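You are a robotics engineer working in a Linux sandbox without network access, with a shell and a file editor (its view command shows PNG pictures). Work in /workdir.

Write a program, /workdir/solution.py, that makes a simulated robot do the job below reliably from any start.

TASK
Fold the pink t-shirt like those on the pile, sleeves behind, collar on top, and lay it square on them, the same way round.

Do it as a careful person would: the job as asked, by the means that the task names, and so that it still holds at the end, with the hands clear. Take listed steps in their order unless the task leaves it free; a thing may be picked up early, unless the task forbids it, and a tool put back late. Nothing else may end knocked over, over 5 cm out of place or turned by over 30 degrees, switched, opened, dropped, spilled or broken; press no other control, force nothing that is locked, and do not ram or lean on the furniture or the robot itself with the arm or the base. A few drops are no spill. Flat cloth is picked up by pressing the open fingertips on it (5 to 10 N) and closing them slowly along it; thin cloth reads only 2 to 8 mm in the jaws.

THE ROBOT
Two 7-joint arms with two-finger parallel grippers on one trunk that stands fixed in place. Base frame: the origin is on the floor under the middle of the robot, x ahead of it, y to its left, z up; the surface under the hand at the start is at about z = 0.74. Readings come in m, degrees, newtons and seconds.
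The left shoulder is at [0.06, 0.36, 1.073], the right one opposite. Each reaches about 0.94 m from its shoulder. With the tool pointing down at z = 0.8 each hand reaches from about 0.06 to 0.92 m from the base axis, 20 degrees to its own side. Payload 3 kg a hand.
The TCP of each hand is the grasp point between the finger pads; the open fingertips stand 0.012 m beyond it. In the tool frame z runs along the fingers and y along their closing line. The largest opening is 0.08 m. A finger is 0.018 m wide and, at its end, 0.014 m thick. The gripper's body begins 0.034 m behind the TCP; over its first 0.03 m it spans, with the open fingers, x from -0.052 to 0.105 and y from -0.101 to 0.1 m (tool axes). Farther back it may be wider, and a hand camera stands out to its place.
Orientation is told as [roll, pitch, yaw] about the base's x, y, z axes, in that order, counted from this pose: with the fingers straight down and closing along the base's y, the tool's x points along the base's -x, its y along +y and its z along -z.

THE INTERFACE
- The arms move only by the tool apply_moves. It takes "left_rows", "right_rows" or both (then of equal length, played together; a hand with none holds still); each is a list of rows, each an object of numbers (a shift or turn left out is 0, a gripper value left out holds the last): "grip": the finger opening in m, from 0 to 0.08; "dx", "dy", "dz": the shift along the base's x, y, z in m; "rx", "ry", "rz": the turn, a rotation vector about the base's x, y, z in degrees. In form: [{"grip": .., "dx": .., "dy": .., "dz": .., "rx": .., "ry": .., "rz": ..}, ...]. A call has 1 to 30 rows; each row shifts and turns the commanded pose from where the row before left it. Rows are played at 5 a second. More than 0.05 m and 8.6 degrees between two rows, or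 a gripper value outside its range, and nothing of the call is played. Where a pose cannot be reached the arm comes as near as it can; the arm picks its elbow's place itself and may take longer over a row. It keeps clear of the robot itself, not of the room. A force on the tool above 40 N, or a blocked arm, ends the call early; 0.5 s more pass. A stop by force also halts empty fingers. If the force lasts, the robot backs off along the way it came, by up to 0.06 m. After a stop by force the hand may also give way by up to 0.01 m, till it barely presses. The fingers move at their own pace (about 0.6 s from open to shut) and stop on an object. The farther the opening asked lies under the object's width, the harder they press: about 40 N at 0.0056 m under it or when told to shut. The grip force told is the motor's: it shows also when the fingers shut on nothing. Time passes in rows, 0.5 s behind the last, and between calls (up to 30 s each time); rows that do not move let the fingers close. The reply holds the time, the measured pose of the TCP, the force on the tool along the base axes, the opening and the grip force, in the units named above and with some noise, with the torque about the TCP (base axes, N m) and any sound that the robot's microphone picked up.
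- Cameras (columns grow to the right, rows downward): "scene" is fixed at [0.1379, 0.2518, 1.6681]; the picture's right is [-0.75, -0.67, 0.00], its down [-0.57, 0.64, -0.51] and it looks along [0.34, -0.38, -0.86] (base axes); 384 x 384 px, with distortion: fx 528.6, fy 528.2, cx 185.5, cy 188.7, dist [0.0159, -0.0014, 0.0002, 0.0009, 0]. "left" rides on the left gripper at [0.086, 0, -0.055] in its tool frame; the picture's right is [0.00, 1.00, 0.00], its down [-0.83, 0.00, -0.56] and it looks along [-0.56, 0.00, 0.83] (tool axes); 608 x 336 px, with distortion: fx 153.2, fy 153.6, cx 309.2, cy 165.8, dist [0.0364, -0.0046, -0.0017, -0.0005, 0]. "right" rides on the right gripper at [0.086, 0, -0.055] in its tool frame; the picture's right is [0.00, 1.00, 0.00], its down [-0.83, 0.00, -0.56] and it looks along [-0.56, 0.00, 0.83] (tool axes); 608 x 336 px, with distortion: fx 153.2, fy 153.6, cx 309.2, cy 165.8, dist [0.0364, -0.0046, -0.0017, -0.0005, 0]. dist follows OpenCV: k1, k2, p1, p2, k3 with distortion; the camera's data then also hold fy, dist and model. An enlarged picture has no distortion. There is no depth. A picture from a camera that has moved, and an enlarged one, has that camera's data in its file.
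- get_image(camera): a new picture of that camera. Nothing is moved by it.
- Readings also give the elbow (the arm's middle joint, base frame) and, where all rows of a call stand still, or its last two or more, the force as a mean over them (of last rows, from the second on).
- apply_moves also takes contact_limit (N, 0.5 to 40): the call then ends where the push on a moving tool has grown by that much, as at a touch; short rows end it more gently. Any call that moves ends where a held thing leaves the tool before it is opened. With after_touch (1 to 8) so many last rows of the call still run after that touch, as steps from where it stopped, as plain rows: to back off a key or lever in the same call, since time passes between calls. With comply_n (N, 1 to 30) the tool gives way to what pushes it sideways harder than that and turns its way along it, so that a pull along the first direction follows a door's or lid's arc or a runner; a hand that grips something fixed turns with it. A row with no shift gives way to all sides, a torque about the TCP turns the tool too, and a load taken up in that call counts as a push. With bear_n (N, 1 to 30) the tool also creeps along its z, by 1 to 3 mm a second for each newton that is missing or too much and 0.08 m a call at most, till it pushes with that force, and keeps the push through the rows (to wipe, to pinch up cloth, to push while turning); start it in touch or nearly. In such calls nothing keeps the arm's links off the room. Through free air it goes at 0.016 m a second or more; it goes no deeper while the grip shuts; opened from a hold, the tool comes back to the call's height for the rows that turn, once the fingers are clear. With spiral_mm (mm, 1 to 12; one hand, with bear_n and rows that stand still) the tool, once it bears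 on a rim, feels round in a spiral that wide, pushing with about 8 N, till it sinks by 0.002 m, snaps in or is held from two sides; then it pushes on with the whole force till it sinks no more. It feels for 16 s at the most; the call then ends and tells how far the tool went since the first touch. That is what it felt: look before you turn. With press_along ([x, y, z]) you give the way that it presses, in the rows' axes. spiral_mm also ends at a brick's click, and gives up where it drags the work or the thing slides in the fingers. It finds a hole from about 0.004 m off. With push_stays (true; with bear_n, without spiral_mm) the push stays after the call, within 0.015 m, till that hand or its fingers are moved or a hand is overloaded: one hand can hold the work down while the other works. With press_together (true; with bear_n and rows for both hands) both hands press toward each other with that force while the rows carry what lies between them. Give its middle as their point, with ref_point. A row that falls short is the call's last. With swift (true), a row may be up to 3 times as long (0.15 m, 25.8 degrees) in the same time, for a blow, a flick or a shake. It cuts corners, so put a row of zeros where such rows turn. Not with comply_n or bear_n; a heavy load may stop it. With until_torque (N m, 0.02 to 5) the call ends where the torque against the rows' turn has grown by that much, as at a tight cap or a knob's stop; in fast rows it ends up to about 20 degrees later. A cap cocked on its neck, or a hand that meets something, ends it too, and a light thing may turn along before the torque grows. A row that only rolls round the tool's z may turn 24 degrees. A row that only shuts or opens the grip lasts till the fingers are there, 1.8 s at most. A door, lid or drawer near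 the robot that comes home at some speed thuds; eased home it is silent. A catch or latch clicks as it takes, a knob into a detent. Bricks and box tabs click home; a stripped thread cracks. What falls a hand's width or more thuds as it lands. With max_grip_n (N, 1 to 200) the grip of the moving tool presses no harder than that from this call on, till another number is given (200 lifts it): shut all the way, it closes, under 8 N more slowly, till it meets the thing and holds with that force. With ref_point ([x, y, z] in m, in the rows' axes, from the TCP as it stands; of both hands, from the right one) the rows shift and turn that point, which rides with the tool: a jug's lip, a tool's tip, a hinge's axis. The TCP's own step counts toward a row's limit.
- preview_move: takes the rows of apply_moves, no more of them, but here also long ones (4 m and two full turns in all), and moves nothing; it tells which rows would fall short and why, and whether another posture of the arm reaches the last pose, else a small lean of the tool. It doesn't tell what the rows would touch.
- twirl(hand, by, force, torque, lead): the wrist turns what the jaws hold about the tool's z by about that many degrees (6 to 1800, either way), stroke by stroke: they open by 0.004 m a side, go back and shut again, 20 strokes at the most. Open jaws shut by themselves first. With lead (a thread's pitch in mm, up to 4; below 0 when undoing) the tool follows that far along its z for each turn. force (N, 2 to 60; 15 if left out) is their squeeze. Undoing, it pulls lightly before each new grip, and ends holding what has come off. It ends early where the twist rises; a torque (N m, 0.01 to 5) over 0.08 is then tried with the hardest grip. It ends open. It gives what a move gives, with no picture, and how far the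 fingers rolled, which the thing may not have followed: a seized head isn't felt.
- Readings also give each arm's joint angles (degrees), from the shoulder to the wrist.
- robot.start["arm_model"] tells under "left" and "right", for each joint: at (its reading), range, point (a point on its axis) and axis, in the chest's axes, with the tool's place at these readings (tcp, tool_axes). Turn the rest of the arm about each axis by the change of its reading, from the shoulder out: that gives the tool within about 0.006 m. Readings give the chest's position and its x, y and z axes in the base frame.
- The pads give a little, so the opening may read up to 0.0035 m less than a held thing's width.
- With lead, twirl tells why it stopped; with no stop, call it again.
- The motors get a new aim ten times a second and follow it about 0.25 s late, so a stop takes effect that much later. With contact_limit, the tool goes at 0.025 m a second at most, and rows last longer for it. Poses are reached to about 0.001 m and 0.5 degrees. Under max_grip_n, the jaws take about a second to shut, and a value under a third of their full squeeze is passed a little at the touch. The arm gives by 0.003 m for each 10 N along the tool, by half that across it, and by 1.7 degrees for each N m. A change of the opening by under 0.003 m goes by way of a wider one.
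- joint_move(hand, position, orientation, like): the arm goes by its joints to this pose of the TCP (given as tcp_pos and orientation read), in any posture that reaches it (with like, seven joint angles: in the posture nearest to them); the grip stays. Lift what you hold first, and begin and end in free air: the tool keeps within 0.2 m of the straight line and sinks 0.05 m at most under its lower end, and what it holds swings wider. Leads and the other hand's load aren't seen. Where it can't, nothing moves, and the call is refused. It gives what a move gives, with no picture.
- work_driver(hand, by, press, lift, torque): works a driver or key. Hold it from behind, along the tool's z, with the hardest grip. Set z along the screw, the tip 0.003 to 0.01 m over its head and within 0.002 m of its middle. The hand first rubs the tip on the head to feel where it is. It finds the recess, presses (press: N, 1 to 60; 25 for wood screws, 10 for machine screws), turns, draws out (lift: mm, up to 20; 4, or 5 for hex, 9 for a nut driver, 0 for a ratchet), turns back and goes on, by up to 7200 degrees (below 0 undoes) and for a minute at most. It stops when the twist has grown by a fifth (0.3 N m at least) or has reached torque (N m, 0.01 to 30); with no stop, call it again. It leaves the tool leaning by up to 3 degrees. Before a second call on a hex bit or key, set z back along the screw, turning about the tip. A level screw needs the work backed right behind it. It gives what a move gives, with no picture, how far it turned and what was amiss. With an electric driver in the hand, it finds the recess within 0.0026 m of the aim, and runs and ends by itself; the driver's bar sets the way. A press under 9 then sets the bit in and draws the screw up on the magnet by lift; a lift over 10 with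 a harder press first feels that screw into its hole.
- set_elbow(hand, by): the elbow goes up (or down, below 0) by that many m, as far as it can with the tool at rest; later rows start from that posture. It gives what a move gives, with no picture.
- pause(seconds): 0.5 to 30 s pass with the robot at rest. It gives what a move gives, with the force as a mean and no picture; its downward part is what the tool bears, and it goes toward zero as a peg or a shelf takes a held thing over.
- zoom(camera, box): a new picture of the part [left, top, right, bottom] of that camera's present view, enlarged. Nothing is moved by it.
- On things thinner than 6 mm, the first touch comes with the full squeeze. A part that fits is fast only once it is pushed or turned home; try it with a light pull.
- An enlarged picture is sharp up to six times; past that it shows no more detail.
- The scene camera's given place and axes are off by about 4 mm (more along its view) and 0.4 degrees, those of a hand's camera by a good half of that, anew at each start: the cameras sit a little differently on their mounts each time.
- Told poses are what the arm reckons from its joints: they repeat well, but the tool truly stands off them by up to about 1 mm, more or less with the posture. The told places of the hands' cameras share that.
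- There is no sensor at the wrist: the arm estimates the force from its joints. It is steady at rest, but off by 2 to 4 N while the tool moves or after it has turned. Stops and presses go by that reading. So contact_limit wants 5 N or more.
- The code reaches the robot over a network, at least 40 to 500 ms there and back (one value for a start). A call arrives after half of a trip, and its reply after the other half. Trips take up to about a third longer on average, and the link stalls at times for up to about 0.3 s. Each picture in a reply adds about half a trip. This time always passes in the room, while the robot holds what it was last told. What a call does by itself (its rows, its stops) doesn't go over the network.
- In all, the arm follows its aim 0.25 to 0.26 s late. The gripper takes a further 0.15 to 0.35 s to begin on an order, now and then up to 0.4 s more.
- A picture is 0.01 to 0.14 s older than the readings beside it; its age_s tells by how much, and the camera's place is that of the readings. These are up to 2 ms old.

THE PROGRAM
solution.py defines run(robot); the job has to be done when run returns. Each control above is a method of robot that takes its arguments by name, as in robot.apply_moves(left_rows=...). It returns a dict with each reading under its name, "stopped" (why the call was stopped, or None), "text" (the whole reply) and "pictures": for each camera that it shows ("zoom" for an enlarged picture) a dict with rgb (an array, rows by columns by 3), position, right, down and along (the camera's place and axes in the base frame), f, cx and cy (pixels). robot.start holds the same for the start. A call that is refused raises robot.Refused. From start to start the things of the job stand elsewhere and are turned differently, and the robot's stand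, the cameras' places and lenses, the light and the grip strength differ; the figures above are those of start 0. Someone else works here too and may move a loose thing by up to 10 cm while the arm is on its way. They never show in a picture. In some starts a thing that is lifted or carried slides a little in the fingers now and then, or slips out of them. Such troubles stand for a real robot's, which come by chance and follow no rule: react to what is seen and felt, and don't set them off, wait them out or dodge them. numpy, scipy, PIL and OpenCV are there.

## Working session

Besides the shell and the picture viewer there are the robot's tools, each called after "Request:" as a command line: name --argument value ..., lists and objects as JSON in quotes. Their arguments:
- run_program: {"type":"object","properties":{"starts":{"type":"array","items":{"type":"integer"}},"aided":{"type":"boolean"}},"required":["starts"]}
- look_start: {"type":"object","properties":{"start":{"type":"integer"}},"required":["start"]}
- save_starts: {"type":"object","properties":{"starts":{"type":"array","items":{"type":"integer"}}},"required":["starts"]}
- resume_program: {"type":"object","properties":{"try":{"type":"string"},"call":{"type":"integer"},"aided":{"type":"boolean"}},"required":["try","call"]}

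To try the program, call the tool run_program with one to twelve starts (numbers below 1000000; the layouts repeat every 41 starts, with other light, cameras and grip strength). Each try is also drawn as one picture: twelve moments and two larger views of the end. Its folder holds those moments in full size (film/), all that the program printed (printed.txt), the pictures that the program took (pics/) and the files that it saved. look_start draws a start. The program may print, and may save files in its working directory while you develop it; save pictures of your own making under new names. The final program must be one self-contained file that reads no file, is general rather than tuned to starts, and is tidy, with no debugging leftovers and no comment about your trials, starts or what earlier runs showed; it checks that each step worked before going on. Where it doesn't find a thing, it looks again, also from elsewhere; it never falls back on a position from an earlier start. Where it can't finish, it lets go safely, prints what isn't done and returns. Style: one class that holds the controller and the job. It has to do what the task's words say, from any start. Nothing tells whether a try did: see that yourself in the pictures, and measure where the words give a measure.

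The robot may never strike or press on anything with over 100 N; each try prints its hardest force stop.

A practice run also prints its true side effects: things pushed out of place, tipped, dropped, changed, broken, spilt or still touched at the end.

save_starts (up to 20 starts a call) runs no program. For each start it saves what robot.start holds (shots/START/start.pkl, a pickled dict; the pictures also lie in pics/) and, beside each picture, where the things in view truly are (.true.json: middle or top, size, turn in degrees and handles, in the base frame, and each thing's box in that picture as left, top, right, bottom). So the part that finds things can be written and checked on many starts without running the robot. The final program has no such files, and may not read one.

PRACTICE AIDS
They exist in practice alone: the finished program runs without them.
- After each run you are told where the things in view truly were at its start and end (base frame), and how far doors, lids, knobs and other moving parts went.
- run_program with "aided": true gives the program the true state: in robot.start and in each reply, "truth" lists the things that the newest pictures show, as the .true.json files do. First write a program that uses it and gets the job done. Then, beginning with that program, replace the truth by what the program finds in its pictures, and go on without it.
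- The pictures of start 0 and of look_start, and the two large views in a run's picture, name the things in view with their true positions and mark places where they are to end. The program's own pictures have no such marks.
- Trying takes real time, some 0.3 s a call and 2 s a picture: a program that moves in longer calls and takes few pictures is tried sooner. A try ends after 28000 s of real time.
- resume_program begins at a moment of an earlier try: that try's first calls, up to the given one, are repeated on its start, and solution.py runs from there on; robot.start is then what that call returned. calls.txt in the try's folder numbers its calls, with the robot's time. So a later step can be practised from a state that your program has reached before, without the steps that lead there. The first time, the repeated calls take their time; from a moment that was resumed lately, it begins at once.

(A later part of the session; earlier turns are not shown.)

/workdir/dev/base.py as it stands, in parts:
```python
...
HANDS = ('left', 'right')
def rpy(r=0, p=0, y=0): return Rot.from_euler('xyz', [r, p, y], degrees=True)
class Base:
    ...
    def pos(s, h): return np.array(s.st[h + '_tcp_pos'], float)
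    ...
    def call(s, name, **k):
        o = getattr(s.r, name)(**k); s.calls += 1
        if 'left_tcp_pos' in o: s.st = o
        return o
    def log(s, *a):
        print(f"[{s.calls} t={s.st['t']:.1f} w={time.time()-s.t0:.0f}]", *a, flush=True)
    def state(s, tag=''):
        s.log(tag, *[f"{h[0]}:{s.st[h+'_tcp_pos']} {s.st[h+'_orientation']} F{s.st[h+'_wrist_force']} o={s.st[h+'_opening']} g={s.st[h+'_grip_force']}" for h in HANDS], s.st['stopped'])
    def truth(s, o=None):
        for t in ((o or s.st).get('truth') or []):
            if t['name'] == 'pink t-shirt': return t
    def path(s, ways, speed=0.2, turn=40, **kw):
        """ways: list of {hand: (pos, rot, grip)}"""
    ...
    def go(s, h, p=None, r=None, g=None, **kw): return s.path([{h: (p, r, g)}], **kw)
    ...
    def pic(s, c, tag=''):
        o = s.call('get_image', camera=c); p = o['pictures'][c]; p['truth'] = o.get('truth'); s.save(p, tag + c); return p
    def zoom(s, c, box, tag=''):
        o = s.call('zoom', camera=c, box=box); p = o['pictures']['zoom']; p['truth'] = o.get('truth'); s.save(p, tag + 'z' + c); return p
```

View /workdir/runs/003_start0/film.png

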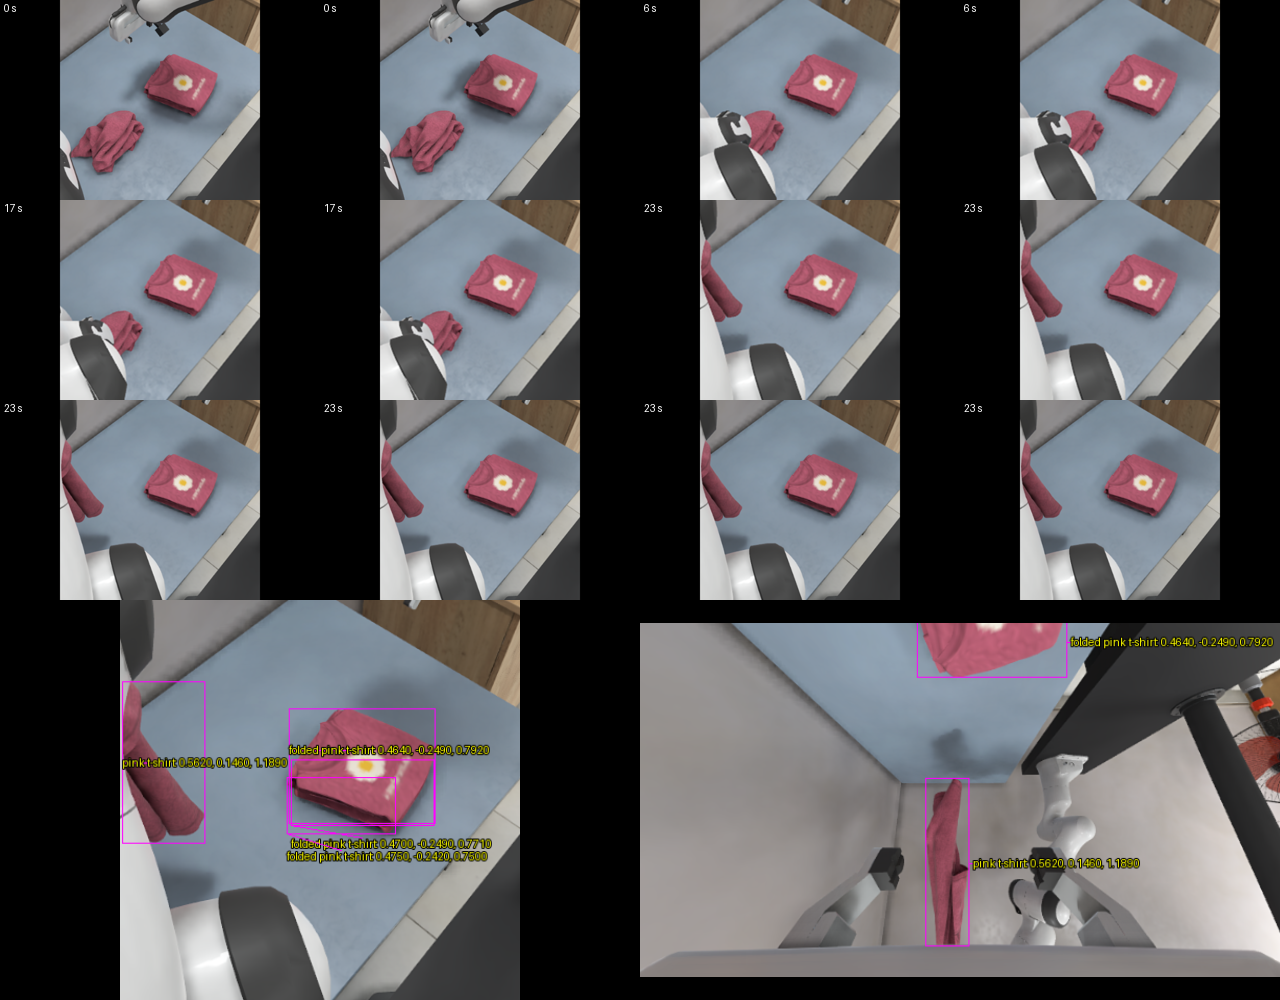

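```bash
cd /workdir; cat > dev/mont.py <<'EOF'
import sys,glob,cv2,numpy as np,os
# usage: mont.py cols scale files...
cols=int(sys.argv[1]); sc=float(sys.argv[2]); fs=sys.argv[3:]
ims=[cv2.imread(f) for f in fs]
ims=[cv2.resize(i,None,fx=sc,fy=sc,interpolation=cv2.INTER_AREA if sc<1 else cv2.INTER_CUBIC) for i in ims]
h=max(i.shape[0] for i in ims); w=max(i.shape[1] for i in ims)
W=np.zeros((h*((len(ims)+cols-1)//cols),w*cols,3),np.uint8)
for k,(i,f) in enumerate(zip(ims,fs)):
    d=os.path.basename(os.path.dirname(f))
    cv2.putText(i,d.split('_')[-1].replace('start','s')+' '+os.path.basename(f)[:-4],(3,12),0,0.42,(0,255,255),1)
    W[k//cols*h:k//cols*h+i.shape[0],k%cols*w:k%cols*w+i.shape[1]]=i
cv2.imwrite('/workdir/m.png',W); print(W.shape)
EOF
python3 dev/mont.py 2 1 runs/003_start0/v0[123489]*.png
```

```text
(1008, 1216, 3)
```

View /workdir/m.png

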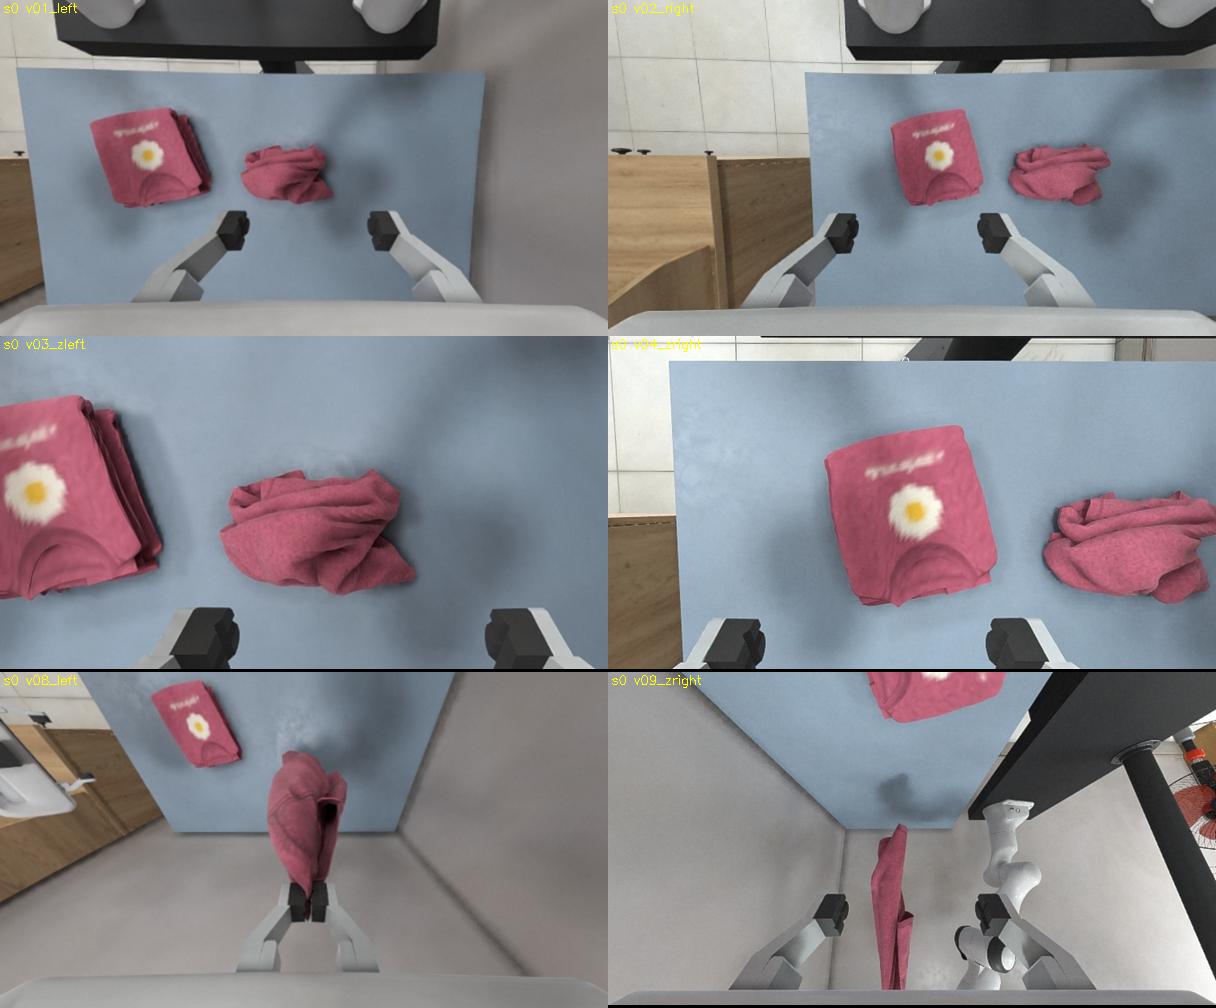

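```bash
cd /workdir; cat > dev/vis.py <<'EOF'
RES = 0.002
GX, GY = np.meshgrid(np.arange(0.1, 1.2, RES), np.arange(-0.8, 0.8, RES), indexing='ij')
GXY = np.stack([GX, GY], -1)
def project(p, P):
    d = P - p['position']; z = d @ p['along']; ok = z > 0.02; z = np.maximum(z, 0.02)
    x = d @ p['right'] / z; y = d @ p['down'] / z
    k1, k2, p1, p2, k3 = p.get('dist', np.zeros(5)); r2 = x * x + y * y
    ok &= r2 < 5.2
    s = 1 + k1 * r2 + k2 * r2 * r2
    return (x*s+2*p1*x*y+p2*(r2+2*x*x))*p['f']+p['cx'], (y*s+p1*(r2+2*y*y)+2*p2*x*y)*p.get('fy', p['f'])+p['cy'], ok
def ortho(p, z=0.745):
    u, v, ok = project(p, np.dstack([GX, GY, GX * 0 + z])); h, w = p['rgb'].shape[:2]
    ok &= (u > 0) & (u < w - 1) & (v > 0) & (v < h - 1)
    im = cv2.remap(p['rgb'], u.astype('f4'), v.astype('f4'), cv2.INTER_LINEAR); im[~ok] = 0
    return im, ok
def pink(im):
    r, g, b = im.astype('f4').transpose(2, 0, 1)
    return (r > 1.3 * g + 4) & (b > 0.9 * g) & (r > b)
def unit(v): v = np.array(v, float); return v / np.linalg.norm(v)
SH = {'left': np.array([0.06, 0.36, 1.073]), 'right': np.array([0.06, -0.36, 1.073])}
def lean(h, p, yaw):
    p = np.array(p, float); rad = unit((p - SH[h]) * [1, 1, 0]); ax = np.cross(rad, [0, 0, 1.])
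    for t in np.radians(np.arange(0, 91, 2)):
        z = rad * np.sin(t) - np.array([0, 0, np.cos(t)]); o = rad * np.cos(t) + np.array([0, 0, np.sin(t)])
        if np.linalg.norm(p - 0.207 * z - 0.088 * o - SH[h]) < 0.68: break
    return Rot.from_rotvec(ax * t) * rpy(0, 0, yaw)
EOF
cat > dev/e2.py <<'EOF'
class E(Base):
    def w(s, h, p, yaw, g=None): return (p, lean(h, p, yaw), g)
    def view(s, h, tag):
        p = s.zoom(h, [100, 0, 508, 224], tag); im, ok = ortho(p); m = pink(im) & (GY > s.ymin)
        n, lab, st, _ = cv2.connectedComponentsWithStats(m.astype('u1')); m = lab == 1 + np.argmax(st[1:, 4])
        s.log(tag, s.truth(p)); return GXY[m]
    def yaw(s, h, d):
        a = np.degrees(np.arctan2(d[1], d[0])); c = -20 if h == 'left' else 20
        return (a - c + 90) % 180 - 90 + c
    def pinch(s, h, xy, yaw, op=0.05):
        s.path([{h: s.w(h, [*xy, 0.86], yaw, op)}, {h: s.w(h, [*xy, 0.775], yaw)}], speed=0.24)
        s.go(h, [*xy, 0.745], contact_limit=7); s.state('touch')
        v = s.var
        if v == 0: s.call('apply_moves', **{h + '_rows': [{'grip': 0}]}, bear_n=7)
        elif v == 1: s.call('apply_moves', **{h + '_rows': [{'grip': 0}]})
        else: s.call('apply_moves', **{h + '_rows': [{'grip': float(g), 'dz': -0.0002} for g in np.linspace(op, 0, 7)[1:]] + [{}]})
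        s.state('shut')
    def job(s):
        t = s.truth(); s.var = {0.474: 0, 0.455: 1, 0.48: 2, 0.445: 3}[t['centre'][0]]; s.ymin = -0.17
        L, R = HANDS
        s.path([{L: ([0.55, 0.2, 1.2], rpy(0, 18, 0)), R: ([0.55, -0.15, 1.2], rpy(0, 18, 0))}])
        P = s.view(L, 'heap'); c = P.mean(0); tip = P[np.argmax(np.linalg.norm(P - c, axis=1))]
        d = unit(tip - P[np.linalg.norm(P - tip, axis=1) < 0.05].mean(0)); yaw = s.yaw(L, d)
        s.pinch(L, tip - 0.018 * d, yaw)
        s.path([{L: s.w(L, [0.5, 0.12, 1.42], -90)}], speed=0.24); s.state('up'); s.pic(R, 'hang1'); s.log(s.truth())
        s.path([{L: s.w(L, [0.5, 0.0, 1.27], -90)}, {L: s.w(L, [0.5, 0.33, 0.95], -90)}])
        P = s.view(R, 'trail1'); c = s.pos(L)[:2]; P = P[P[:, 1] < c[1]]; tip = P[np.argmax(np.linalg.norm(P - c, axis=1))]
        d = unit(tip - P[np.linalg.norm(P - tip, axis=1) < 0.05].mean(0)); yaw = s.yaw(R, d)
        s.pinch(R, tip - 0.015 * d, yaw)
        s.go(L, g=0.08)
        s.path([{L: ([0.5, 0.42, 1.2], rpy(0, 18, 0)), R: s.w(R, [0.5, 0.12, 1.42], 60)}], speed=0.24); s.state('up'); s.pic(L, 'hang2'); s.log(s.truth())
        s.path([{R: s.w(R, [0.5, 0.2, 1.40], 60)}, {R: s.w(R, [0.5, -0.1, 1.1], 90)}])
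        P = s.view(L, 'trail2'); c = s.pos(R)[:2]; P = P[P[:, 1] > c[1]]; tip = P[np.argmax(np.linalg.norm(P - c, axis=1))]
        d = unit(tip - P[np.linalg.norm(P - tip, axis=1) < 0.05].mean(0)); yaw = s.yaw(L, d)
        s.pinch(L, tip - 0.015 * d, yaw)
        s.path([{L: s.w(L, [0.62, 0.38, 1.2], -90), R: s.w(R, [0.62, -0.1, 1.2], 90)}]); s.state('both'); s.log(s.truth())
        f0 = s.st['left_wrist_force'][1] - s.st['right_wrist_force'][1]; yl, yr = 0.38, -0.1
        for k in range(8):
            yl += 0.01; yr -= 0.01
            s.path([{L: s.w(L, [0.62, yl, 1.2], -90), R: s.w(R, [0.62, yr, 1.2], 90)}]); s.state(f'span {yl-yr:.3f}'); s.log(s.truth())
            if s.st['right_wrist_force'][1] - s.st['left_wrist_force'][1] > 12: break
        s.pic(L, 'span'); s.pic(R, 'span'); s.pic('scene')
        s.path([{L: s.w(L, [0.66, yl, 1.14], -90), R: s.w(R, [0.66, yr, 1.14], 90)}, {L: s.w(L, [0.33, yl, 0.8], -90), R: s.w(R, [0.33, yr, 0.8], 90)}, {L: s.w(L, [0.3, yl, 0.77], -90), R: s.w(R, [0.3, yr, 0.77], 90)}])
        s.path([{L: (None, None, 0.05), R: (None, None, 0.05)}])
        s.path([{L: ([0.3, yl, 0.9],), R: ([0.3, yr, 0.9],)}, {L: ([0.55, 0.2, 1.22], rpy(0, 18, 0), 0.08), R: ([0.45, -0.25, 1.2], rpy(0, 18, 0), 0.08)}], speed=0.24)
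        s.view(L, 'diag')
def run(robot): E(robot).job()
EOF
cat dev/base.py dev/vis.py dev/e2.py > solution.py
```

```text
(no output)
```

Request:
run_program --starts '[1,3,14,19]' --aided true

```text
start 1: the program ran to its end; ended at 73 s after 32 calls; force stops 1, the hardest at 40 N; side effects: none; picture: runs/004_start1/film.png
truly, at the start (base frame, m): pink t-shirt middle [0.474, 0.058, 0.765], its own corners (two of the hem, then the upper outer ends) [[0.396, 0.022, 0.742], [0.486, 0.027, 0.754], [0.412, 0.139, 0.741], [0.49, -0.015, 0.741]], the middle of its top edge [0.498, 0.165, 0.743], 19% lying open; folded pink t-shirt middle [0.459, -0.338, 0.792], turned -80.0 degrees; folded pink t-shirt middle [0.465, -0.338, 0.771], turned -79.0 degrees; folded pink t-shirt middle [0.47, -0.331, 0.75], turned -82.0 degrees
truly, at the end (base frame, m): pink t-shirt middle [0.357, 0.235, 0.749], its own corners (two of the hem, then the upper outer ends) [[0.276, -0.042, 0.743], [0.479, 0.045, 0.742], [0.48, 0.438, 0.741], [0.458, 0.204, 0.764]], the middle of its top edge [0.327, 0.427, 0.751], 51% lying open; folded pink t-shirt middle [0.459, -0.338, 0.792], turned -80.0 degrees; folded pink t-shirt middle [0.465, -0.338, 0.771], turned -79.0 degrees; folded pink t-shirt middle [0.47, -0.331, 0.75], turned -82.0 degrees
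889, 1.1992] [0.3, 0.0, -90.1] F[0.2, -3.0, -1.6] o=0.0041 g=39.9 r:[0.6205, -0.1091, 1.1991] [0.0, -0.1, 89.9] F[0.4, 1.5, 2.9] o=0.0041 g=12.7 None
[22 t=54.6 w=501] {'name': 'pink t-shirt', 'centre': [0.621, 0.158, 1.104], 'corners': [[0.62, 0.406, 1.202], [0.612, -0.124, 1.188], [0.63, -0.122, 1.179], [0.62, 0.406, 1.195]], 'top_z': 1.209, 'own_corners': [[0.62, -0.101, 1.188], [0.607, 0.008, 0.925], [0.638, 0.354, 1.0], [0.656, 0.156, 0.996]], 'lies_open': 0.15, 'neck': [0.623, 0.372, 1.175]}
[23 t=55.6 w=514] span 0.520 l:[0.6198, 0.3988, 1.2006] [-0.1, -0.3, -90.2] F[1.1, -6.2, -1.5] o=0.0041 g=40.2 r:[0.6193, -0.1187, 1.2004] [-0.1, -0.2, 89.9] F[1.0, 2.8, 3.0] o=0.0041 g=13.3 None
[23 t=55.6 w=514] {'name': 'pink t-shirt', 'centre': [0.621, 0.159, 1.114], 'corners': [[0.62, 0.416, 1.204], [0.61, -0.133, 1.188], [0.621, -0.139, 1.183], [0.62, 0.416, 1.204]], 'top_z': 1.211, 'own_corners': [[0.619, -0.11, 1.19], [0.601, 0.01, 0.942], [0.641, 0.35, 1.004], [0.661, 0.154, 1.013]], 'lies_open': 0.15, 'neck': [0.623, 0.381, 1.178]}
[24 t=56.6 w=523] span 0.540 l:[0.6207, 0.409, 1.1999] [0.0, 0.3, -89.8] F[0.9, -7.4, -1.7] o=0.0041 g=39.6 r:[0.6191, -0.1285, 1.2] [0.1, 0.2, 90.5] F[2.3, 3.8, 2.3] o=0.0041 g=13.0 None
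[24 t=56.6 w=523] {'name': 'pink t-shirt', 'centre': [0.622, 0.162, 1.119], 'corners': [[0.621, 0.427, 1.195], [0.62, -0.147, 1.189], [0.62, -0.147, 1.189], [0.621, 0.427, 1.195]], 'top_z': 1.21, 'own_corners': [[0.619, -0.12, 1.19], [0.602, 0.013, 0.951], [0.639, 0.361, 1.001], [0.661, 0.156, 1.022]], 'lies_open': 0.15, 'neck': [0.624, 0.39, 1.178]}
[25 t=57.7 w=537] span 0.560 l:[0.6202, 0.4184, 1.2004] [0.1, -0.1, -90.2] F[0.3, -11.1, -0.5] o=0.0041 g=39.7 r:[0.6204, -0.1381, 1.1998] [0.0, -0.3, 90.1] F[1.4, 9.2, 2.3] o=0.0041 g=13.6 None
[25 t=57.7 w=537] {'name': 'pink t-shirt', 'centre': [0.622, 0.164, 1.126], 'corners': [[0.62, 0.436, 1.196], [0.619, -0.155, 1.198], [0.636, -0.142, 1.179], [0.62, 0.436, 1.196]], 'top_z': 1.211, 'own_corners': [[0.62, -0.13, 1.19], [0.596, 0.021, 0.963], [0.635, 0.365, 1.001], [0.665, 0.158, 1.036]], 'lies_open': 0.15, 'neck': [0.623, 0.398, 1.181]}
[32 t=72.4 w=673] diag {'name': 'pink t-shirt', 'centre': [0.357, 0.235, 0.749], 'corners': [[0.235, -0.009, 0.748], [0.501, 0.047, 0.742], [0.49, 0.431, 0.749], [0.301, 0.458, 0.75]], 'top_z': 0.78, 'own_corners': [[0.276, -0.042, 0.743], [0.479, 0.045, 0.742], [0.48, 0.438, 0.741], [0.458, 0.204, 0.764]], 'lies_open': 0.51, 'neck': [0.327, 0.427, 0.751]}

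start 3: the program ran to its end; ended at 71 s after 33 calls; force stops 0; side effects: none; picture: runs/004_start3/film.png
truly, at the start (base frame, m): pink t-shirt middle [0.455, 0.027, 0.765], its own corners (two of the hem, then the upper outer ends) [[0.372, 0.051, 0.742], [0.444, -0.004, 0.754], [0.462, 0.129, 0.741], [0.419, -0.039, 0.741]], the middle of its top edge [0.544, 0.092, 0.743], 19% lying open; folded pink t-shirt middle [0.422, -0.373, 0.792], turned -82.0 degrees; folded pink t-shirt middle [0.428, -0.374, 0.771], turned -80.0 degrees; folded pink t-shirt middle [0.433, -0.367, 0.75], turned -83.0 degrees
truly, at the end (base frame, m): pink t-shirt middle [0.363, 0.232, 0.747], its own corners (two of the hem, then the upper outer ends) [[0.282, -0.025, 0.742], [0.453, 0.186, 0.759], [0.295, 0.471, 0.741], [0.507, 0.048, 0.741]], the middle of its top edge [0.519, 0.324, 0.742], 58% lying open; folded pink t-shirt middle [0.422, -0.373, 0.792], turned -82.0 degrees; folded pink t-shirt middle [0.428, -0.374, 0.771], turned -80.0 degrees; folded pink t-shirt middle [0.433, -0.367, 0.75], turned -83.0 degrees
8] [-0.3, -0.3, -90.1] F[-0.1, -2.1, -1.9] o=0.0062 g=11.7 r:[0.6205, -0.1197, 1.1996] [0.0, 0.2, 90.3] F[-1.0, 3.9, 0.2] o=0.0034 g=27.4 None
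[23 t=53.9 w=479] {'name': 'pink t-shirt', 'centre': [0.619, 0.163, 1.085], 'corners': [[0.62, -0.132, 1.188], [0.62, -0.132, 1.188], [0.623, 0.421, 1.189], [0.614, 0.422, 1.194]], 'top_z': 1.21, 'own_corners': [[0.62, -0.132, 1.188], [0.634, 0.135, 0.984], [0.621, 0.416, 1.185], [0.601, 0.03, 0.877]], 'lies_open': 0.13, 'neck': [0.642, 0.29, 0.96]}
[24 t=54.9 w=491] span 0.540 l:[0.6202, 0.4099, 1.1996] [0.2, 0.1, -90.0] F[0.5, -4.0, -2.1] o=0.0062 g=11.5 r:[0.6194, -0.1293, 1.2005] [-0.1, -0.3, 89.7] F[-1.3, 4.3, 0.1] o=0.0034 g=27.2 None
[24 t=54.9 w=491] {'name': 'pink t-shirt', 'centre': [0.619, 0.164, 1.093], 'corners': [[0.619, -0.141, 1.188], [0.619, -0.141, 1.188], [0.623, 0.432, 1.189], [0.614, 0.433, 1.194]], 'top_z': 1.21, 'own_corners': [[0.619, -0.141, 1.188], [0.635, 0.133, 0.997], [0.621, 0.427, 1.185], [0.598, 0.03, 0.886]], 'lies_open': 0.12, 'neck': [0.638, 0.29, 0.964]}
[25 t=55.9 w=503] span 0.560 l:[0.6195, 0.4186, 1.2009] [0.2, 0.1, -90.1] F[1.8, -5.1, -1.6] o=0.0062 g=11.4 r:[0.6203, -0.1399, 1.2002] [-0.1, 0.2, 90.3] F[-0.8, 5.2, 0.2] o=0.0034 g=27.4 None
[25 t=55.9 w=503] {'name': 'pink t-shirt', 'centre': [0.619, 0.165, 1.101], 'corners': [[0.613, 0.442, 1.195], [0.62, -0.152, 1.188], [0.62, -0.152, 1.188], [0.622, 0.441, 1.19]], 'top_z': 1.21, 'own_corners': [[0.62, -0.152, 1.188], [0.637, 0.132, 1.011], [0.62, 0.436, 1.186], [0.599, 0.033, 0.895]], 'lies_open': 0.12, 'neck': [0.635, 0.291, 0.971]}
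[26 t=56.9 w=515] span 0.580 l:[0.6207, 0.429, 1.1992] [-0.3, -0.1, -89.9] F[1.0, -8.4, -0.7] o=0.0062 g=11.7 r:[0.6196, -0.1489, 1.1997] [0.0, 0.1, 89.9] F[-1.1, 7.1, 0.2] o=0.0034 g=26.7 None
[26 t=56.9 w=515] {'name': 'pink t-shirt', 'centre': [0.62, 0.166, 1.108], 'corners': [[0.614, 0.452, 1.193], [0.619, -0.16, 1.188], [0.619, -0.16, 1.188], [0.623, 0.451, 1.188]], 'top_z': 1.209, 'own_corners': [[0.619, -0.16, 1.188], [0.641, 0.131, 1.024], [0.621, 0.446, 1.184], [0.6, 0.035, 0.905]], 'lies_open': 0.14, 'neck': [0.633, 0.29, 0.977]}
[33 t=70.2 w=645] diag {'name': 'pink t-shirt', 'centre': [0.363, 0.232, 0.747], 'corners': [[0.236, 0.023, 0.763], [0.505, 0.036, 0.75], [0.508, 0.384, 0.742], [0.283, 0.477, 0.744]], 'top_z': 0.777, 'own_corners': [[0.282, -0.025, 0.742], [0.453, 0.186, 0.759], [0.295, 0.471, 0.741], [0.507, 0.048, 0.741]], 'lies_open': 0.58, 'neck': [0.519, 0.324, 0.742]}

start 14: the program ran to its end; ended at 71 s after 36 calls; force stops 1, the hardest at 40 N; side effects: none; picture: runs/004_start14/film.png
truly, at the start (base frame, m): pink t-shirt middle [0.48, 0.045, 0.765], its own corners (two of the hem, then the upper outer ends) [[0.395, 0.034, 0.742], [0.482, 0.012, 0.754], [0.446, 0.141, 0.741], [0.474, -0.03, 0.741]], the middle of its top edge [0.535, 0.14, 0.743], 19% lying open; folded pink t-shirt middle [0.49, -0.347, 0.792], turned -80.0 degrees; folded pink t-shirt middle [0.496, -0.348, 0.771], turned -79.0 degrees; folded pink t-shirt middle [0.501, -0.341, 0.75], turned -81.0 degrees
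truly, at the end (base frame, m): pink t-shirt middle [0.42, -0.133, 0.757], its own corners (two of the hem, then the upper outer ends) [[0.477, -0.088, 0.778], [0.587, -0.172, 0.76], [0.588, -0.105, 0.741], [0.313, -0.156, 0.758]], the middle of its top edge [0.487, -0.066, 0.777], 30% lying open; folded pink t-shirt middle [0.49, -0.347, 0.792], turned -80.0 degrees; folded pink t-shirt middle [0.496, -0.348, 0.771], turned -79.0 degrees
0, -0.8] o=0.0 g=18.3 r:[0.62, -0.1503, 1.2] [0.2, -0.1, 89.9] F[-0.5, 0.4, -1.2] o=0.0066 g=16.9 None
[26 t=55.2 w=399] {'name': 'pink t-shirt', 'centre': [0.606, -0.12, 1.036], 'corners': [[0.525, -0.181, 0.921], [0.572, -0.218, 0.898], [0.712, -0.102, 0.965], [0.64, -0.037, 0.907]], 'top_z': 1.223, 'own_corners': [[0.629, -0.098, 0.981], [0.607, -0.144, 0.843], [0.566, -0.079, 0.819], [0.611, -0.129, 1.173]], 'lies_open': 0.11, 'neck': [0.689, -0.119, 0.994]}
[27 t=56.1 w=406] span 0.600 l:[0.6199, 0.4406, 1.1994] [-0.2, -0.3, -90.0] F[-1.0, -1.2, -1.1] o=0.0 g=18.1 r:[0.6202, -0.1597, 1.2] [0.2, -0.1, 89.9] F[-1.0, 0.6, -1.2] o=0.0066 g=16.0 None
[27 t=56.1 w=406] {'name': 'pink t-shirt', 'centre': [0.606, -0.131, 1.036], 'corners': [[0.533, -0.117, 0.852], [0.575, -0.233, 0.899], [0.715, -0.114, 0.966], [0.635, -0.052, 0.913]], 'top_z': 1.223, 'own_corners': [[0.63, -0.108, 0.981], [0.603, -0.156, 0.843], [0.567, -0.095, 0.818], [0.612, -0.139, 1.173]], 'lies_open': 0.11, 'neck': [0.691, -0.13, 0.995]}
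[28 t=56.9 w=411] span 0.620 l:[0.6203, 0.4501, 1.1994] [0.1, 0.1, -90.0] F[-0.5, -1.3, -1.0] o=0.0 g=17.7 r:[0.6195, -0.17, 1.1993] [-0.2, 0.3, 90.4] F[-0.9, 0.4, -1.0] o=0.0066 g=16.2 None
[28 t=56.9 w=411] {'name': 'pink t-shirt', 'centre': [0.605, -0.14, 1.035], 'corners': [[0.529, -0.124, 0.852], [0.573, -0.239, 0.897], [0.71, -0.122, 0.964], [0.63, -0.057, 0.913]], 'top_z': 1.222, 'own_corners': [[0.629, -0.119, 0.98], [0.605, -0.163, 0.842], [0.56, -0.097, 0.818], [0.611, -0.15, 1.172]], 'lies_open': 0.12, 'neck': [0.687, -0.139, 0.993]}
[29 t=57.6 w=417] span 0.640 l:[0.6196, 0.4597, 1.2012] [0.1, 0.1, -90.0] F[-0.6, -1.2, 0.3] o=0.0 g=17.9 r:[0.6199, -0.1802, 1.2011] [-0.2, -0.4, 89.8] F[-0.5, 0.1, -0.6] o=0.0066 g=16.2 None
[29 t=57.6 w=417] {'name': 'pink t-shirt', 'centre': [0.607, -0.147, 1.037], 'corners': [[0.534, -0.127, 0.853], [0.574, -0.245, 0.898], [0.715, -0.129, 0.967], [0.643, -0.064, 0.91]], 'top_z': 1.224, 'own_corners': [[0.632, -0.126, 0.983], [0.607, -0.169, 0.844], [0.565, -0.099, 0.821], [0.611, -0.159, 1.174]], 'lies_open': 0.12, 'neck': [0.691, -0.146, 0.996]}
[36 t=70.8 w=571] diag {'name': 'pink t-shirt', 'centre': [0.42, -0.133, 0.757], 'corners': [[0.264, -0.151, 0.769], [0.285, -0.188, 0.774], [0.592, -0.174, 0.751], [0.531, -0.013, 0.747]], 'top_z': 0.794, 'own_corners': [[0.477, -0.088, 0.778], [0.587, -0.172, 0.76], [0.588, -0.105, 0.741], [0.313, -0.156, 0.758]], 'lies_open': 0.3, 'neck': [0.487, -0.066, 0.777]}

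start 19: the program ran to its end; ended at 73 s after 36 calls; force stops 1, the hardest at 40 N; side effects: none; picture: runs/004_start19/film.png
truly, at the start (base frame, m): pink t-shirt middle [0.445, 0.036, 0.765], its own corners (two of the hem, then the upper outer ends) [[0.359, 0.034, 0.742], [0.443, 0.003, 0.754], [0.421, 0.136, 0.741], [0.431, -0.037, 0.741]], the middle of its top edge [0.51, 0.125, 0.743], 19% lying open; folded pink t-shirt middle [0.407, -0.331, 0.792], turned -93.0 degrees; folded pink t-shirt middle [0.409, -0.339, 0.771], turned -92.0 degrees; folded pink t-shirt middle [0.415, -0.336, 0.75], turned -95.0 degrees
truly, at the end (base frame, m): pink t-shirt middle [0.469, 0.422, 0.759], its own corners (two of the hem, then the upper outer ends) [[0.521, 0.339, 0.742], [0.604, 0.39, 0.741], [0.425, 0.497, 0.748], [0.539, 0.347, 0.755]], the middle of its top edge [0.309, 0.432, 0.783], 26% lying open; folded pink t-shirt middle [0.407, -0.331, 0.792], turned -93.0 degrees; folded pink t-shirt middle [0.409, -0.339, 0.771], turned -92.0 degrees
.4306, 1.2004] [0.0, 0.0, -90.0] F[1.0, -0.1, -2.4] o=0.0047 g=44.6 r:[0.6204, -0.1496, 1.2003] [-0.1, -0.1, 89.9] F[0.9, 3.2, 0.8] o=0.0083 g=0.0 None
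[26 t=56.6 w=437] {'name': 'pink t-shirt', 'centre': [0.616, 0.39, 0.984], 'corners': [[0.55, 0.338, 0.913], [0.658, 0.338, 0.991], [0.684, 0.459, 1.062], [0.568, 0.449, 0.757]], 'top_z': 1.217, 'own_corners': [[0.58, 0.311, 0.742], [0.642, 0.355, 0.776], [0.677, 0.468, 1.074], [0.636, 0.327, 0.91]], 'lies_open': 0.09, 'neck': [0.643, 0.4, 1.186]}
[27 t=57.4 w=443] span 0.600 l:[0.6196, 0.4395, 1.1999] [0.1, 0.0, -90.0] F[0.2, 0.2, -1.8] o=0.0047 g=45.1 r:[0.6205, -0.1603, 1.2002] [-0.1, -0.1, 90.5] F[1.3, 3.8, 2.9] o=0.0083 g=0.1 None
[27 t=57.4 w=443] {'name': 'pink t-shirt', 'centre': [0.616, 0.399, 0.983], 'corners': [[0.55, 0.347, 0.912], [0.657, 0.346, 0.991], [0.685, 0.467, 1.062], [0.567, 0.456, 0.757]], 'top_z': 1.217, 'own_corners': [[0.581, 0.319, 0.742], [0.644, 0.361, 0.776], [0.678, 0.476, 1.074], [0.635, 0.334, 0.91]], 'lies_open': 0.09, 'neck': [0.642, 0.409, 1.186]}
[28 t=58.2 w=450] span 0.620 l:[0.6196, 0.4506, 1.1997] [0.0, 0.0, -90.0] F[0.5, -1.3, -2.4] o=0.0047 g=44.7 r:[0.6195, -0.1706, 1.1998] [-0.2, 0.2, 89.6] F[0.9, 3.7, 3.2] o=0.0083 g=0.0 None
[28 t=58.2 w=450] {'name': 'pink t-shirt', 'centre': [0.615, 0.41, 0.983], 'corners': [[0.549, 0.359, 0.912], [0.657, 0.357, 0.991], [0.685, 0.478, 1.061], [0.567, 0.466, 0.756]], 'top_z': 1.216, 'own_corners': [[0.583, 0.328, 0.742], [0.645, 0.372, 0.776], [0.678, 0.486, 1.073], [0.635, 0.346, 0.91]], 'lies_open': 0.09, 'neck': [0.642, 0.42, 1.186]}
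[29 t=59.1 w=463] span 0.640 l:[0.6202, 0.4598, 1.2005] [0.1, 0.0, -89.9] F[0.1, -1.4, -1.6] o=0.0047 g=44.8 r:[0.6199, -0.1795, 1.2005] [0.5, 0.0, 90.1] F[0.9, 4.5, 2.9] o=0.0083 g=0.0 None
[29 t=59.1 w=463] {'name': 'pink t-shirt', 'centre': [0.616, 0.419, 0.984], 'corners': [[0.551, 0.368, 0.913], [0.658, 0.366, 0.992], [0.685, 0.487, 1.062], [0.569, 0.478, 0.757]], 'top_z': 1.217, 'own_corners': [[0.584, 0.339, 0.742], [0.646, 0.382, 0.777], [0.678, 0.495, 1.074], [0.636, 0.355, 0.911]], 'lies_open': 0.09, 'neck': [0.642, 0.429, 1.187]}
[36 t=72.9 w=618] diag {'name': 'pink t-shirt', 'centre': [0.469, 0.422, 0.759], 'corners': [[0.265, 0.476, 0.764], [0.288, 0.414, 0.746], [0.624, 0.359, 0.755], [0.578, 0.515, 0.757]], 'top_z': 0.798, 'own_corners': [[0.521, 0.339, 0.742], [0.604, 0.39, 0.741], [0.425, 0.497, 0.748], [0.539, 0.347, 0.755]], 'lies_open': 0.26, 'neck': [0.309, 0.432, 0.783]}
```

```bash
cd /workdir; for s in 1 3 14 19; do echo == $s; grep -E "touch|shut| up |stopped|both" runs/004_start$s/printed.txt | grep -v "\] stopped.*as was asked" | sed -E 's/ stopped in row.*asked.*//; s/\] \[[^]]*\] F/] F/g' | cut -c1-220; done; python3 dev/mont.py 4 0.75 $(for s in 1 3 14 19; do ls runs/004_start$s/v*{trail1z*,hang2*,trail2z*,diag*}.png; done)
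```

```text
== 1
[4 t=8.6 w=16] stopped stopped in row 1 (left hand): the force on the tool passed its limit at 40 N (the readings are from after the stop); the commanded pose is now the measured one
[4 t=8.6 w=16] touch l:[0.5134, 0.1837, 0.7522] F[-0.9, -0.4, 2.1] o=0.05 g=0.5 r:[0.5489, -0.1506, 1.2] F[0.8, 0.8, -0.5] o=0.0799 g=0.1 stopped in row 1 (left hand): the force on the tool passed its limit at 40 N (the 
[5 t=10.5 w=32] shut l:[0.5136, 0.1836, 0.7521] F[-2.2, 0.7, 8.5] o=0.0037 g=39.7 r:[0.5487, -0.1507, 1.2001] F[1.6, 0.4, -0.9] o=0.0799 g=0.0 None
[6 t=14.1 w=80] up l:[0.4995, 0.121, 1.4175] F[0.0, -0.5, -2.9] o=0.0037 g=39.8 r:[0.549, -0.1505, 1.2] F[1.6, -0.2, -1.0] o=0.0799 g=0.0 None
[11 t=24.7 w=172] touch l:[0.4996, 0.3294, 0.9494] F[0.3, -0.2, -0.4] o=0.0037 g=40.2 r:[0.5256, -0.022, 0.7536] F[2.2, -1.1, 0.2] o=0.05 g=0.5
[12 t=30.5 w=229] shut l:[0.4995, 0.3295, 0.9494] F[-0.1, -0.7, -0.9] o=0.0037 g=39.7 r:[0.5257, -0.0217, 0.7533] F[2.3, 0.0, 6.4] o=0.0044 g=13.1 None
[14 t=36.4 w=295] up l:[0.4995, 0.4208, 1.201] F[1.3, 0.8, 0.3] o=0.0795 g=0.0 r:[0.5, 0.1201, 1.4178] F[0.1, -1.9, 1.7] o=0.0041 g=13.4 None
[19 t=46.8 w=398] touch l:[0.4288, 0.0489, 0.7537] F[0.8, -0.7, 1.3] o=0.0496 g=0.6 r:[0.4995, -0.1004, 1.0993] F[2.1, -0.7, 2.1] o=0.0041 g=12.8
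[20 t=49.7 w=430] shut l:[0.4286, 0.0487, 0.7534] F[1.8, -0.9, 7.4] o=0.0041 g=39.9 r:[0.4994, -0.1004, 1.0993] F[1.2, -1.4, 1.8] o=0.0041 g=12.8 None
[21 t=53.5 w=483] both l:[0.6205, 0.3808, 1.1977] F[-0.6, -3.0, -2.4] o=0.0041 g=39.3 r:[0.6194, -0.1008, 1.2002] F[0.8, -0.5, 1.8] o=0.0041 g=13.4 None
== 3
[4 t=7.6 w=25] touch l:[0.5653, 0.0934, 0.7535] F[-0.2, -0.7, 1.2] o=0.0499 g=0.1 r:[0.5497, -0.1498, 1.2002] F[-0.8, -1.2, 1.8] o=0.08 g=0.1
[5 t=9.7 w=53] shut l:[0.5651, 0.0935, 0.7537] F[0.0, -1.2, 0.5] o=0.0047 g=27.0 r:[0.5498, -0.1498, 1.2002] F[-0.7, -1.0, 1.9] o=0.08 g=0.0 None
[6 t=13.9 w=99] up l:[0.4995, 0.1217, 1.4202] F[-3.9, -7.8, 1.2] o=0.0047 g=27.0 r:[0.5497, -0.1498, 1.2003] F[-0.2, -1.5, 1.4] o=0.08 g=0.1 None
[11 t=24.5 w=207] touch l:[0.5009, 0.3295, 0.9492] F[-3.0, -7.7, 0.9] o=0.0047 g=27.2 r:[0.4295, 0.1174, 0.7531] F[-0.7, 0.4, 1.1] o=0.0499 g=0.1
[12 t=26.7 w=233] shut l:[0.5008, 0.3294, 0.9492] F[-2.5, -7.9, 1.0] o=0.0047 g=26.8 r:[0.4292, 0.1167, 0.7534] F[-1.2, 0.7, 1.0] o=0.0034 g=27.2 None
[14 t=32.4 w=305] up l:[0.4992, 0.4204, 1.1996] F[-2.1, -5.0, 1.2] o=0.08 g=0.0 r:[0.5008, 0.1193, 1.419] F[0.6, 1.4, -0.4] o=0.0034 g=27.1 None
[19 t=42.4 w=374] touch l:[0.4762, 0.1031, 0.7556] F[0.2, -0.8, 2.2] o=0.0499 g=0.1 r:[0.4996, -0.1, 1.1004] F[-1.1, 1.0, -1.0] o=0.0034 g=27.4
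[20 t=48.3 w=420] shut l:[0.4767, 0.1032, 0.7557] F[-0.8, -1.0, 3.3] o=0.0062 g=12.3 r:[0.4997, -0.1001, 1.1004] F[-1.2, 0.4, -0.4] o=0.0034 g=26.9 None
[21 t=51.9 w=454] both l:[0.6193, 0.3808, 1.1993] F[0.6, -1.2, -1.9] o=0.0062 g=11.9 r:[0.6199, -0.0999, 1.199] F[-1.6, 0.6, -1.1] o=0.0034 g=27.5 None
== 14
[4 t=7.6 w=17] touch l:[0.5564, 0.1518, 0.7521] F[-0.3, -0.4, 0.3] o=0.0499 g=0.1 r:[0.5494, -0.1499, 1.2005] F[0.2, -0.1, -1.8] o=0.08 g=0.1
[5 t=14.0 w=77] shut l:[0.5554, 0.1523, 0.7527] F[-0.4, -1.0, -0.1] o=0.025 g=0.1 r:[0.5493, -0.1498, 1.2006] F[0.7, 0.2, -1.2] o=0.08 g=0.0 stopped in row 3 (left hand): the force on the tool passed its limit at 40 N (t
[6 t=18.7 w=90] up l:[0.4994, 0.1209, 1.42] F[-1.4, -4.2, -0.6] o=0.025 g=0.0 r:[0.5494, -0.15, 1.2005] F[0.6, -0.1, -1.7] o=0.08 g=0.0 None
[11 t=29.2 w=128] touch l:[0.5004, 0.3287, 0.9509] F[-0.4, -2.2, 0.2] o=0.025 g=0.1 r:[0.4658, -0.0629, 0.7585] F[1.1, 0.8, 2.4] o=0.0499 g=0.2
[12 t=32.6 w=163] shut l:[0.5005, 0.3288, 0.9509] F[0.4, -3.0, 0.4] o=0.025 g=0.0 r:[0.4654, -0.0627, 0.7581] F[-2.0, 0.9, 4.1] o=0.0074 g=17.9 None
[14 t=37.8 w=239] up l:[0.5001, 0.4199, 1.1991] F[-0.6, -0.5, 0.1] o=0.08 g=0.1 r:[0.4994, 0.1205, 1.4178] F[-1.1, 2.5, -0.2] o=0.007 g=16.1 None
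[19 t=45.1 w=325] touch l:[0.4251, -0.0404, 0.8854] F[-0.2, -0.4, -0.3] o=0.0499 g=0.0 r:[0.5, -0.1008, 1.0997] F[-0.4, 0.8, -0.5] o=0.0066 g=16.4 None
[20 t=47.8 w=342] shut l:[0.4253, -0.0403, 0.8845] F[0.2, -0.2, -0.6] o=0.0 g=17.5 r:[0.5, -0.1008, 1.0998] F[0.2, 1.8, -0.7] o=0.0066 g=17.2 None
[21 t=51.3 w=371] both l:[0.6206, 0.3797, 1.1995] F[-1.5, -3.2, -0.3] o=0.0 g=18.0 r:[0.6193, -0.0997, 1.2002] F[-1.4, -0.1, -0.5] o=0.0066 g=16.6 None
== 19
[4 t=6.8 w=18] touch l:[0.5345, 0.1369, 0.7525] F[-0.9, 0.6, -0.8] o=0.0499 g=0.0 r:[0.5497, -0.1503, 1.1999] F[-0.3, 0.0, 1.1] o=0.0801 g=0.1
[5 t=10.1 w=65] shut l:[0.5345, 0.1368, 0.7525] F[-0.6, -0.2, 2.8] o=0.0034 g=45.1 r:[0.5497, -0.1503, 1.2] F[-0.6, 0.1, 0.5] o=0.0801 g=0.1 None
[6 t=14.5 w=112] up l:[0.4995, 0.1205, 1.4196] F[-2.1, 1.0, -2.0] o=0.0034 g=44.9 r:[0.5497, -0.1503, 1.2] F[-0.2, -0.7, -0.5] o=0.0801 g=0.1 None
[11 t=23.8 w=206] touch l:[0.5, 0.3295, 0.9486] F[-2.0, 0.9, -0.7] o=0.0034 g=45.2 r:[0.4954, 0.0743, 0.7522] F[-0.4, 0.1, 0.5] o=0.0499 g=0.0
[12 t=26.4 w=235] shut l:[0.5, 0.3294, 0.9486] F[-2.2, 0.3, -0.6] o=0.0034 g=44.8 r:[0.4946, 0.074, 0.7521] F[-1.5, 0.3, 1.7] o=0.0083 g=0.2 stopped in row 5 (right hand): the force on the tool passed its limit at 40 N (
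[14 t=31.8 w=285] up l:[0.4998, 0.4193, 1.2008] F[-1.6, -1.0, -1.9] o=0.0798 g=0.0 r:[0.5, 0.1203, 1.4197] F[1.1, 2.1, 3.3] o=0.0083 g=0.1 None
[19 t=41.3 w=314] touch l:[0.5006, 0.4907, 0.7559] F[0.5, 0.7, 0.8] o=0.0497 g=0.2 r:[0.5003, -0.0999, 1.0998] F[1.4, 4.1, 1.3] o=0.0083 g=0.1
[20 t=49.3 w=375] shut l:[0.5003, 0.4911, 0.7556] F[-1.2, 0.6, 3.8] o=0.0078 g=6.1 r:[0.5003, -0.0999, 1.0998] F[0.7, 3.8, 1.4] o=0.0083 g=0.0 None
[21 t=52.3 w=405] both l:[0.6196, 0.3789, 1.1985] F[0.4, 0.0, -3.0] o=0.0047 g=45.3 r:[0.6209, -0.0994, 1.1997] F[0.2, 3.9, 1.7] o=0.0083 g=0.0 None
(1008, 1824, 3)
```

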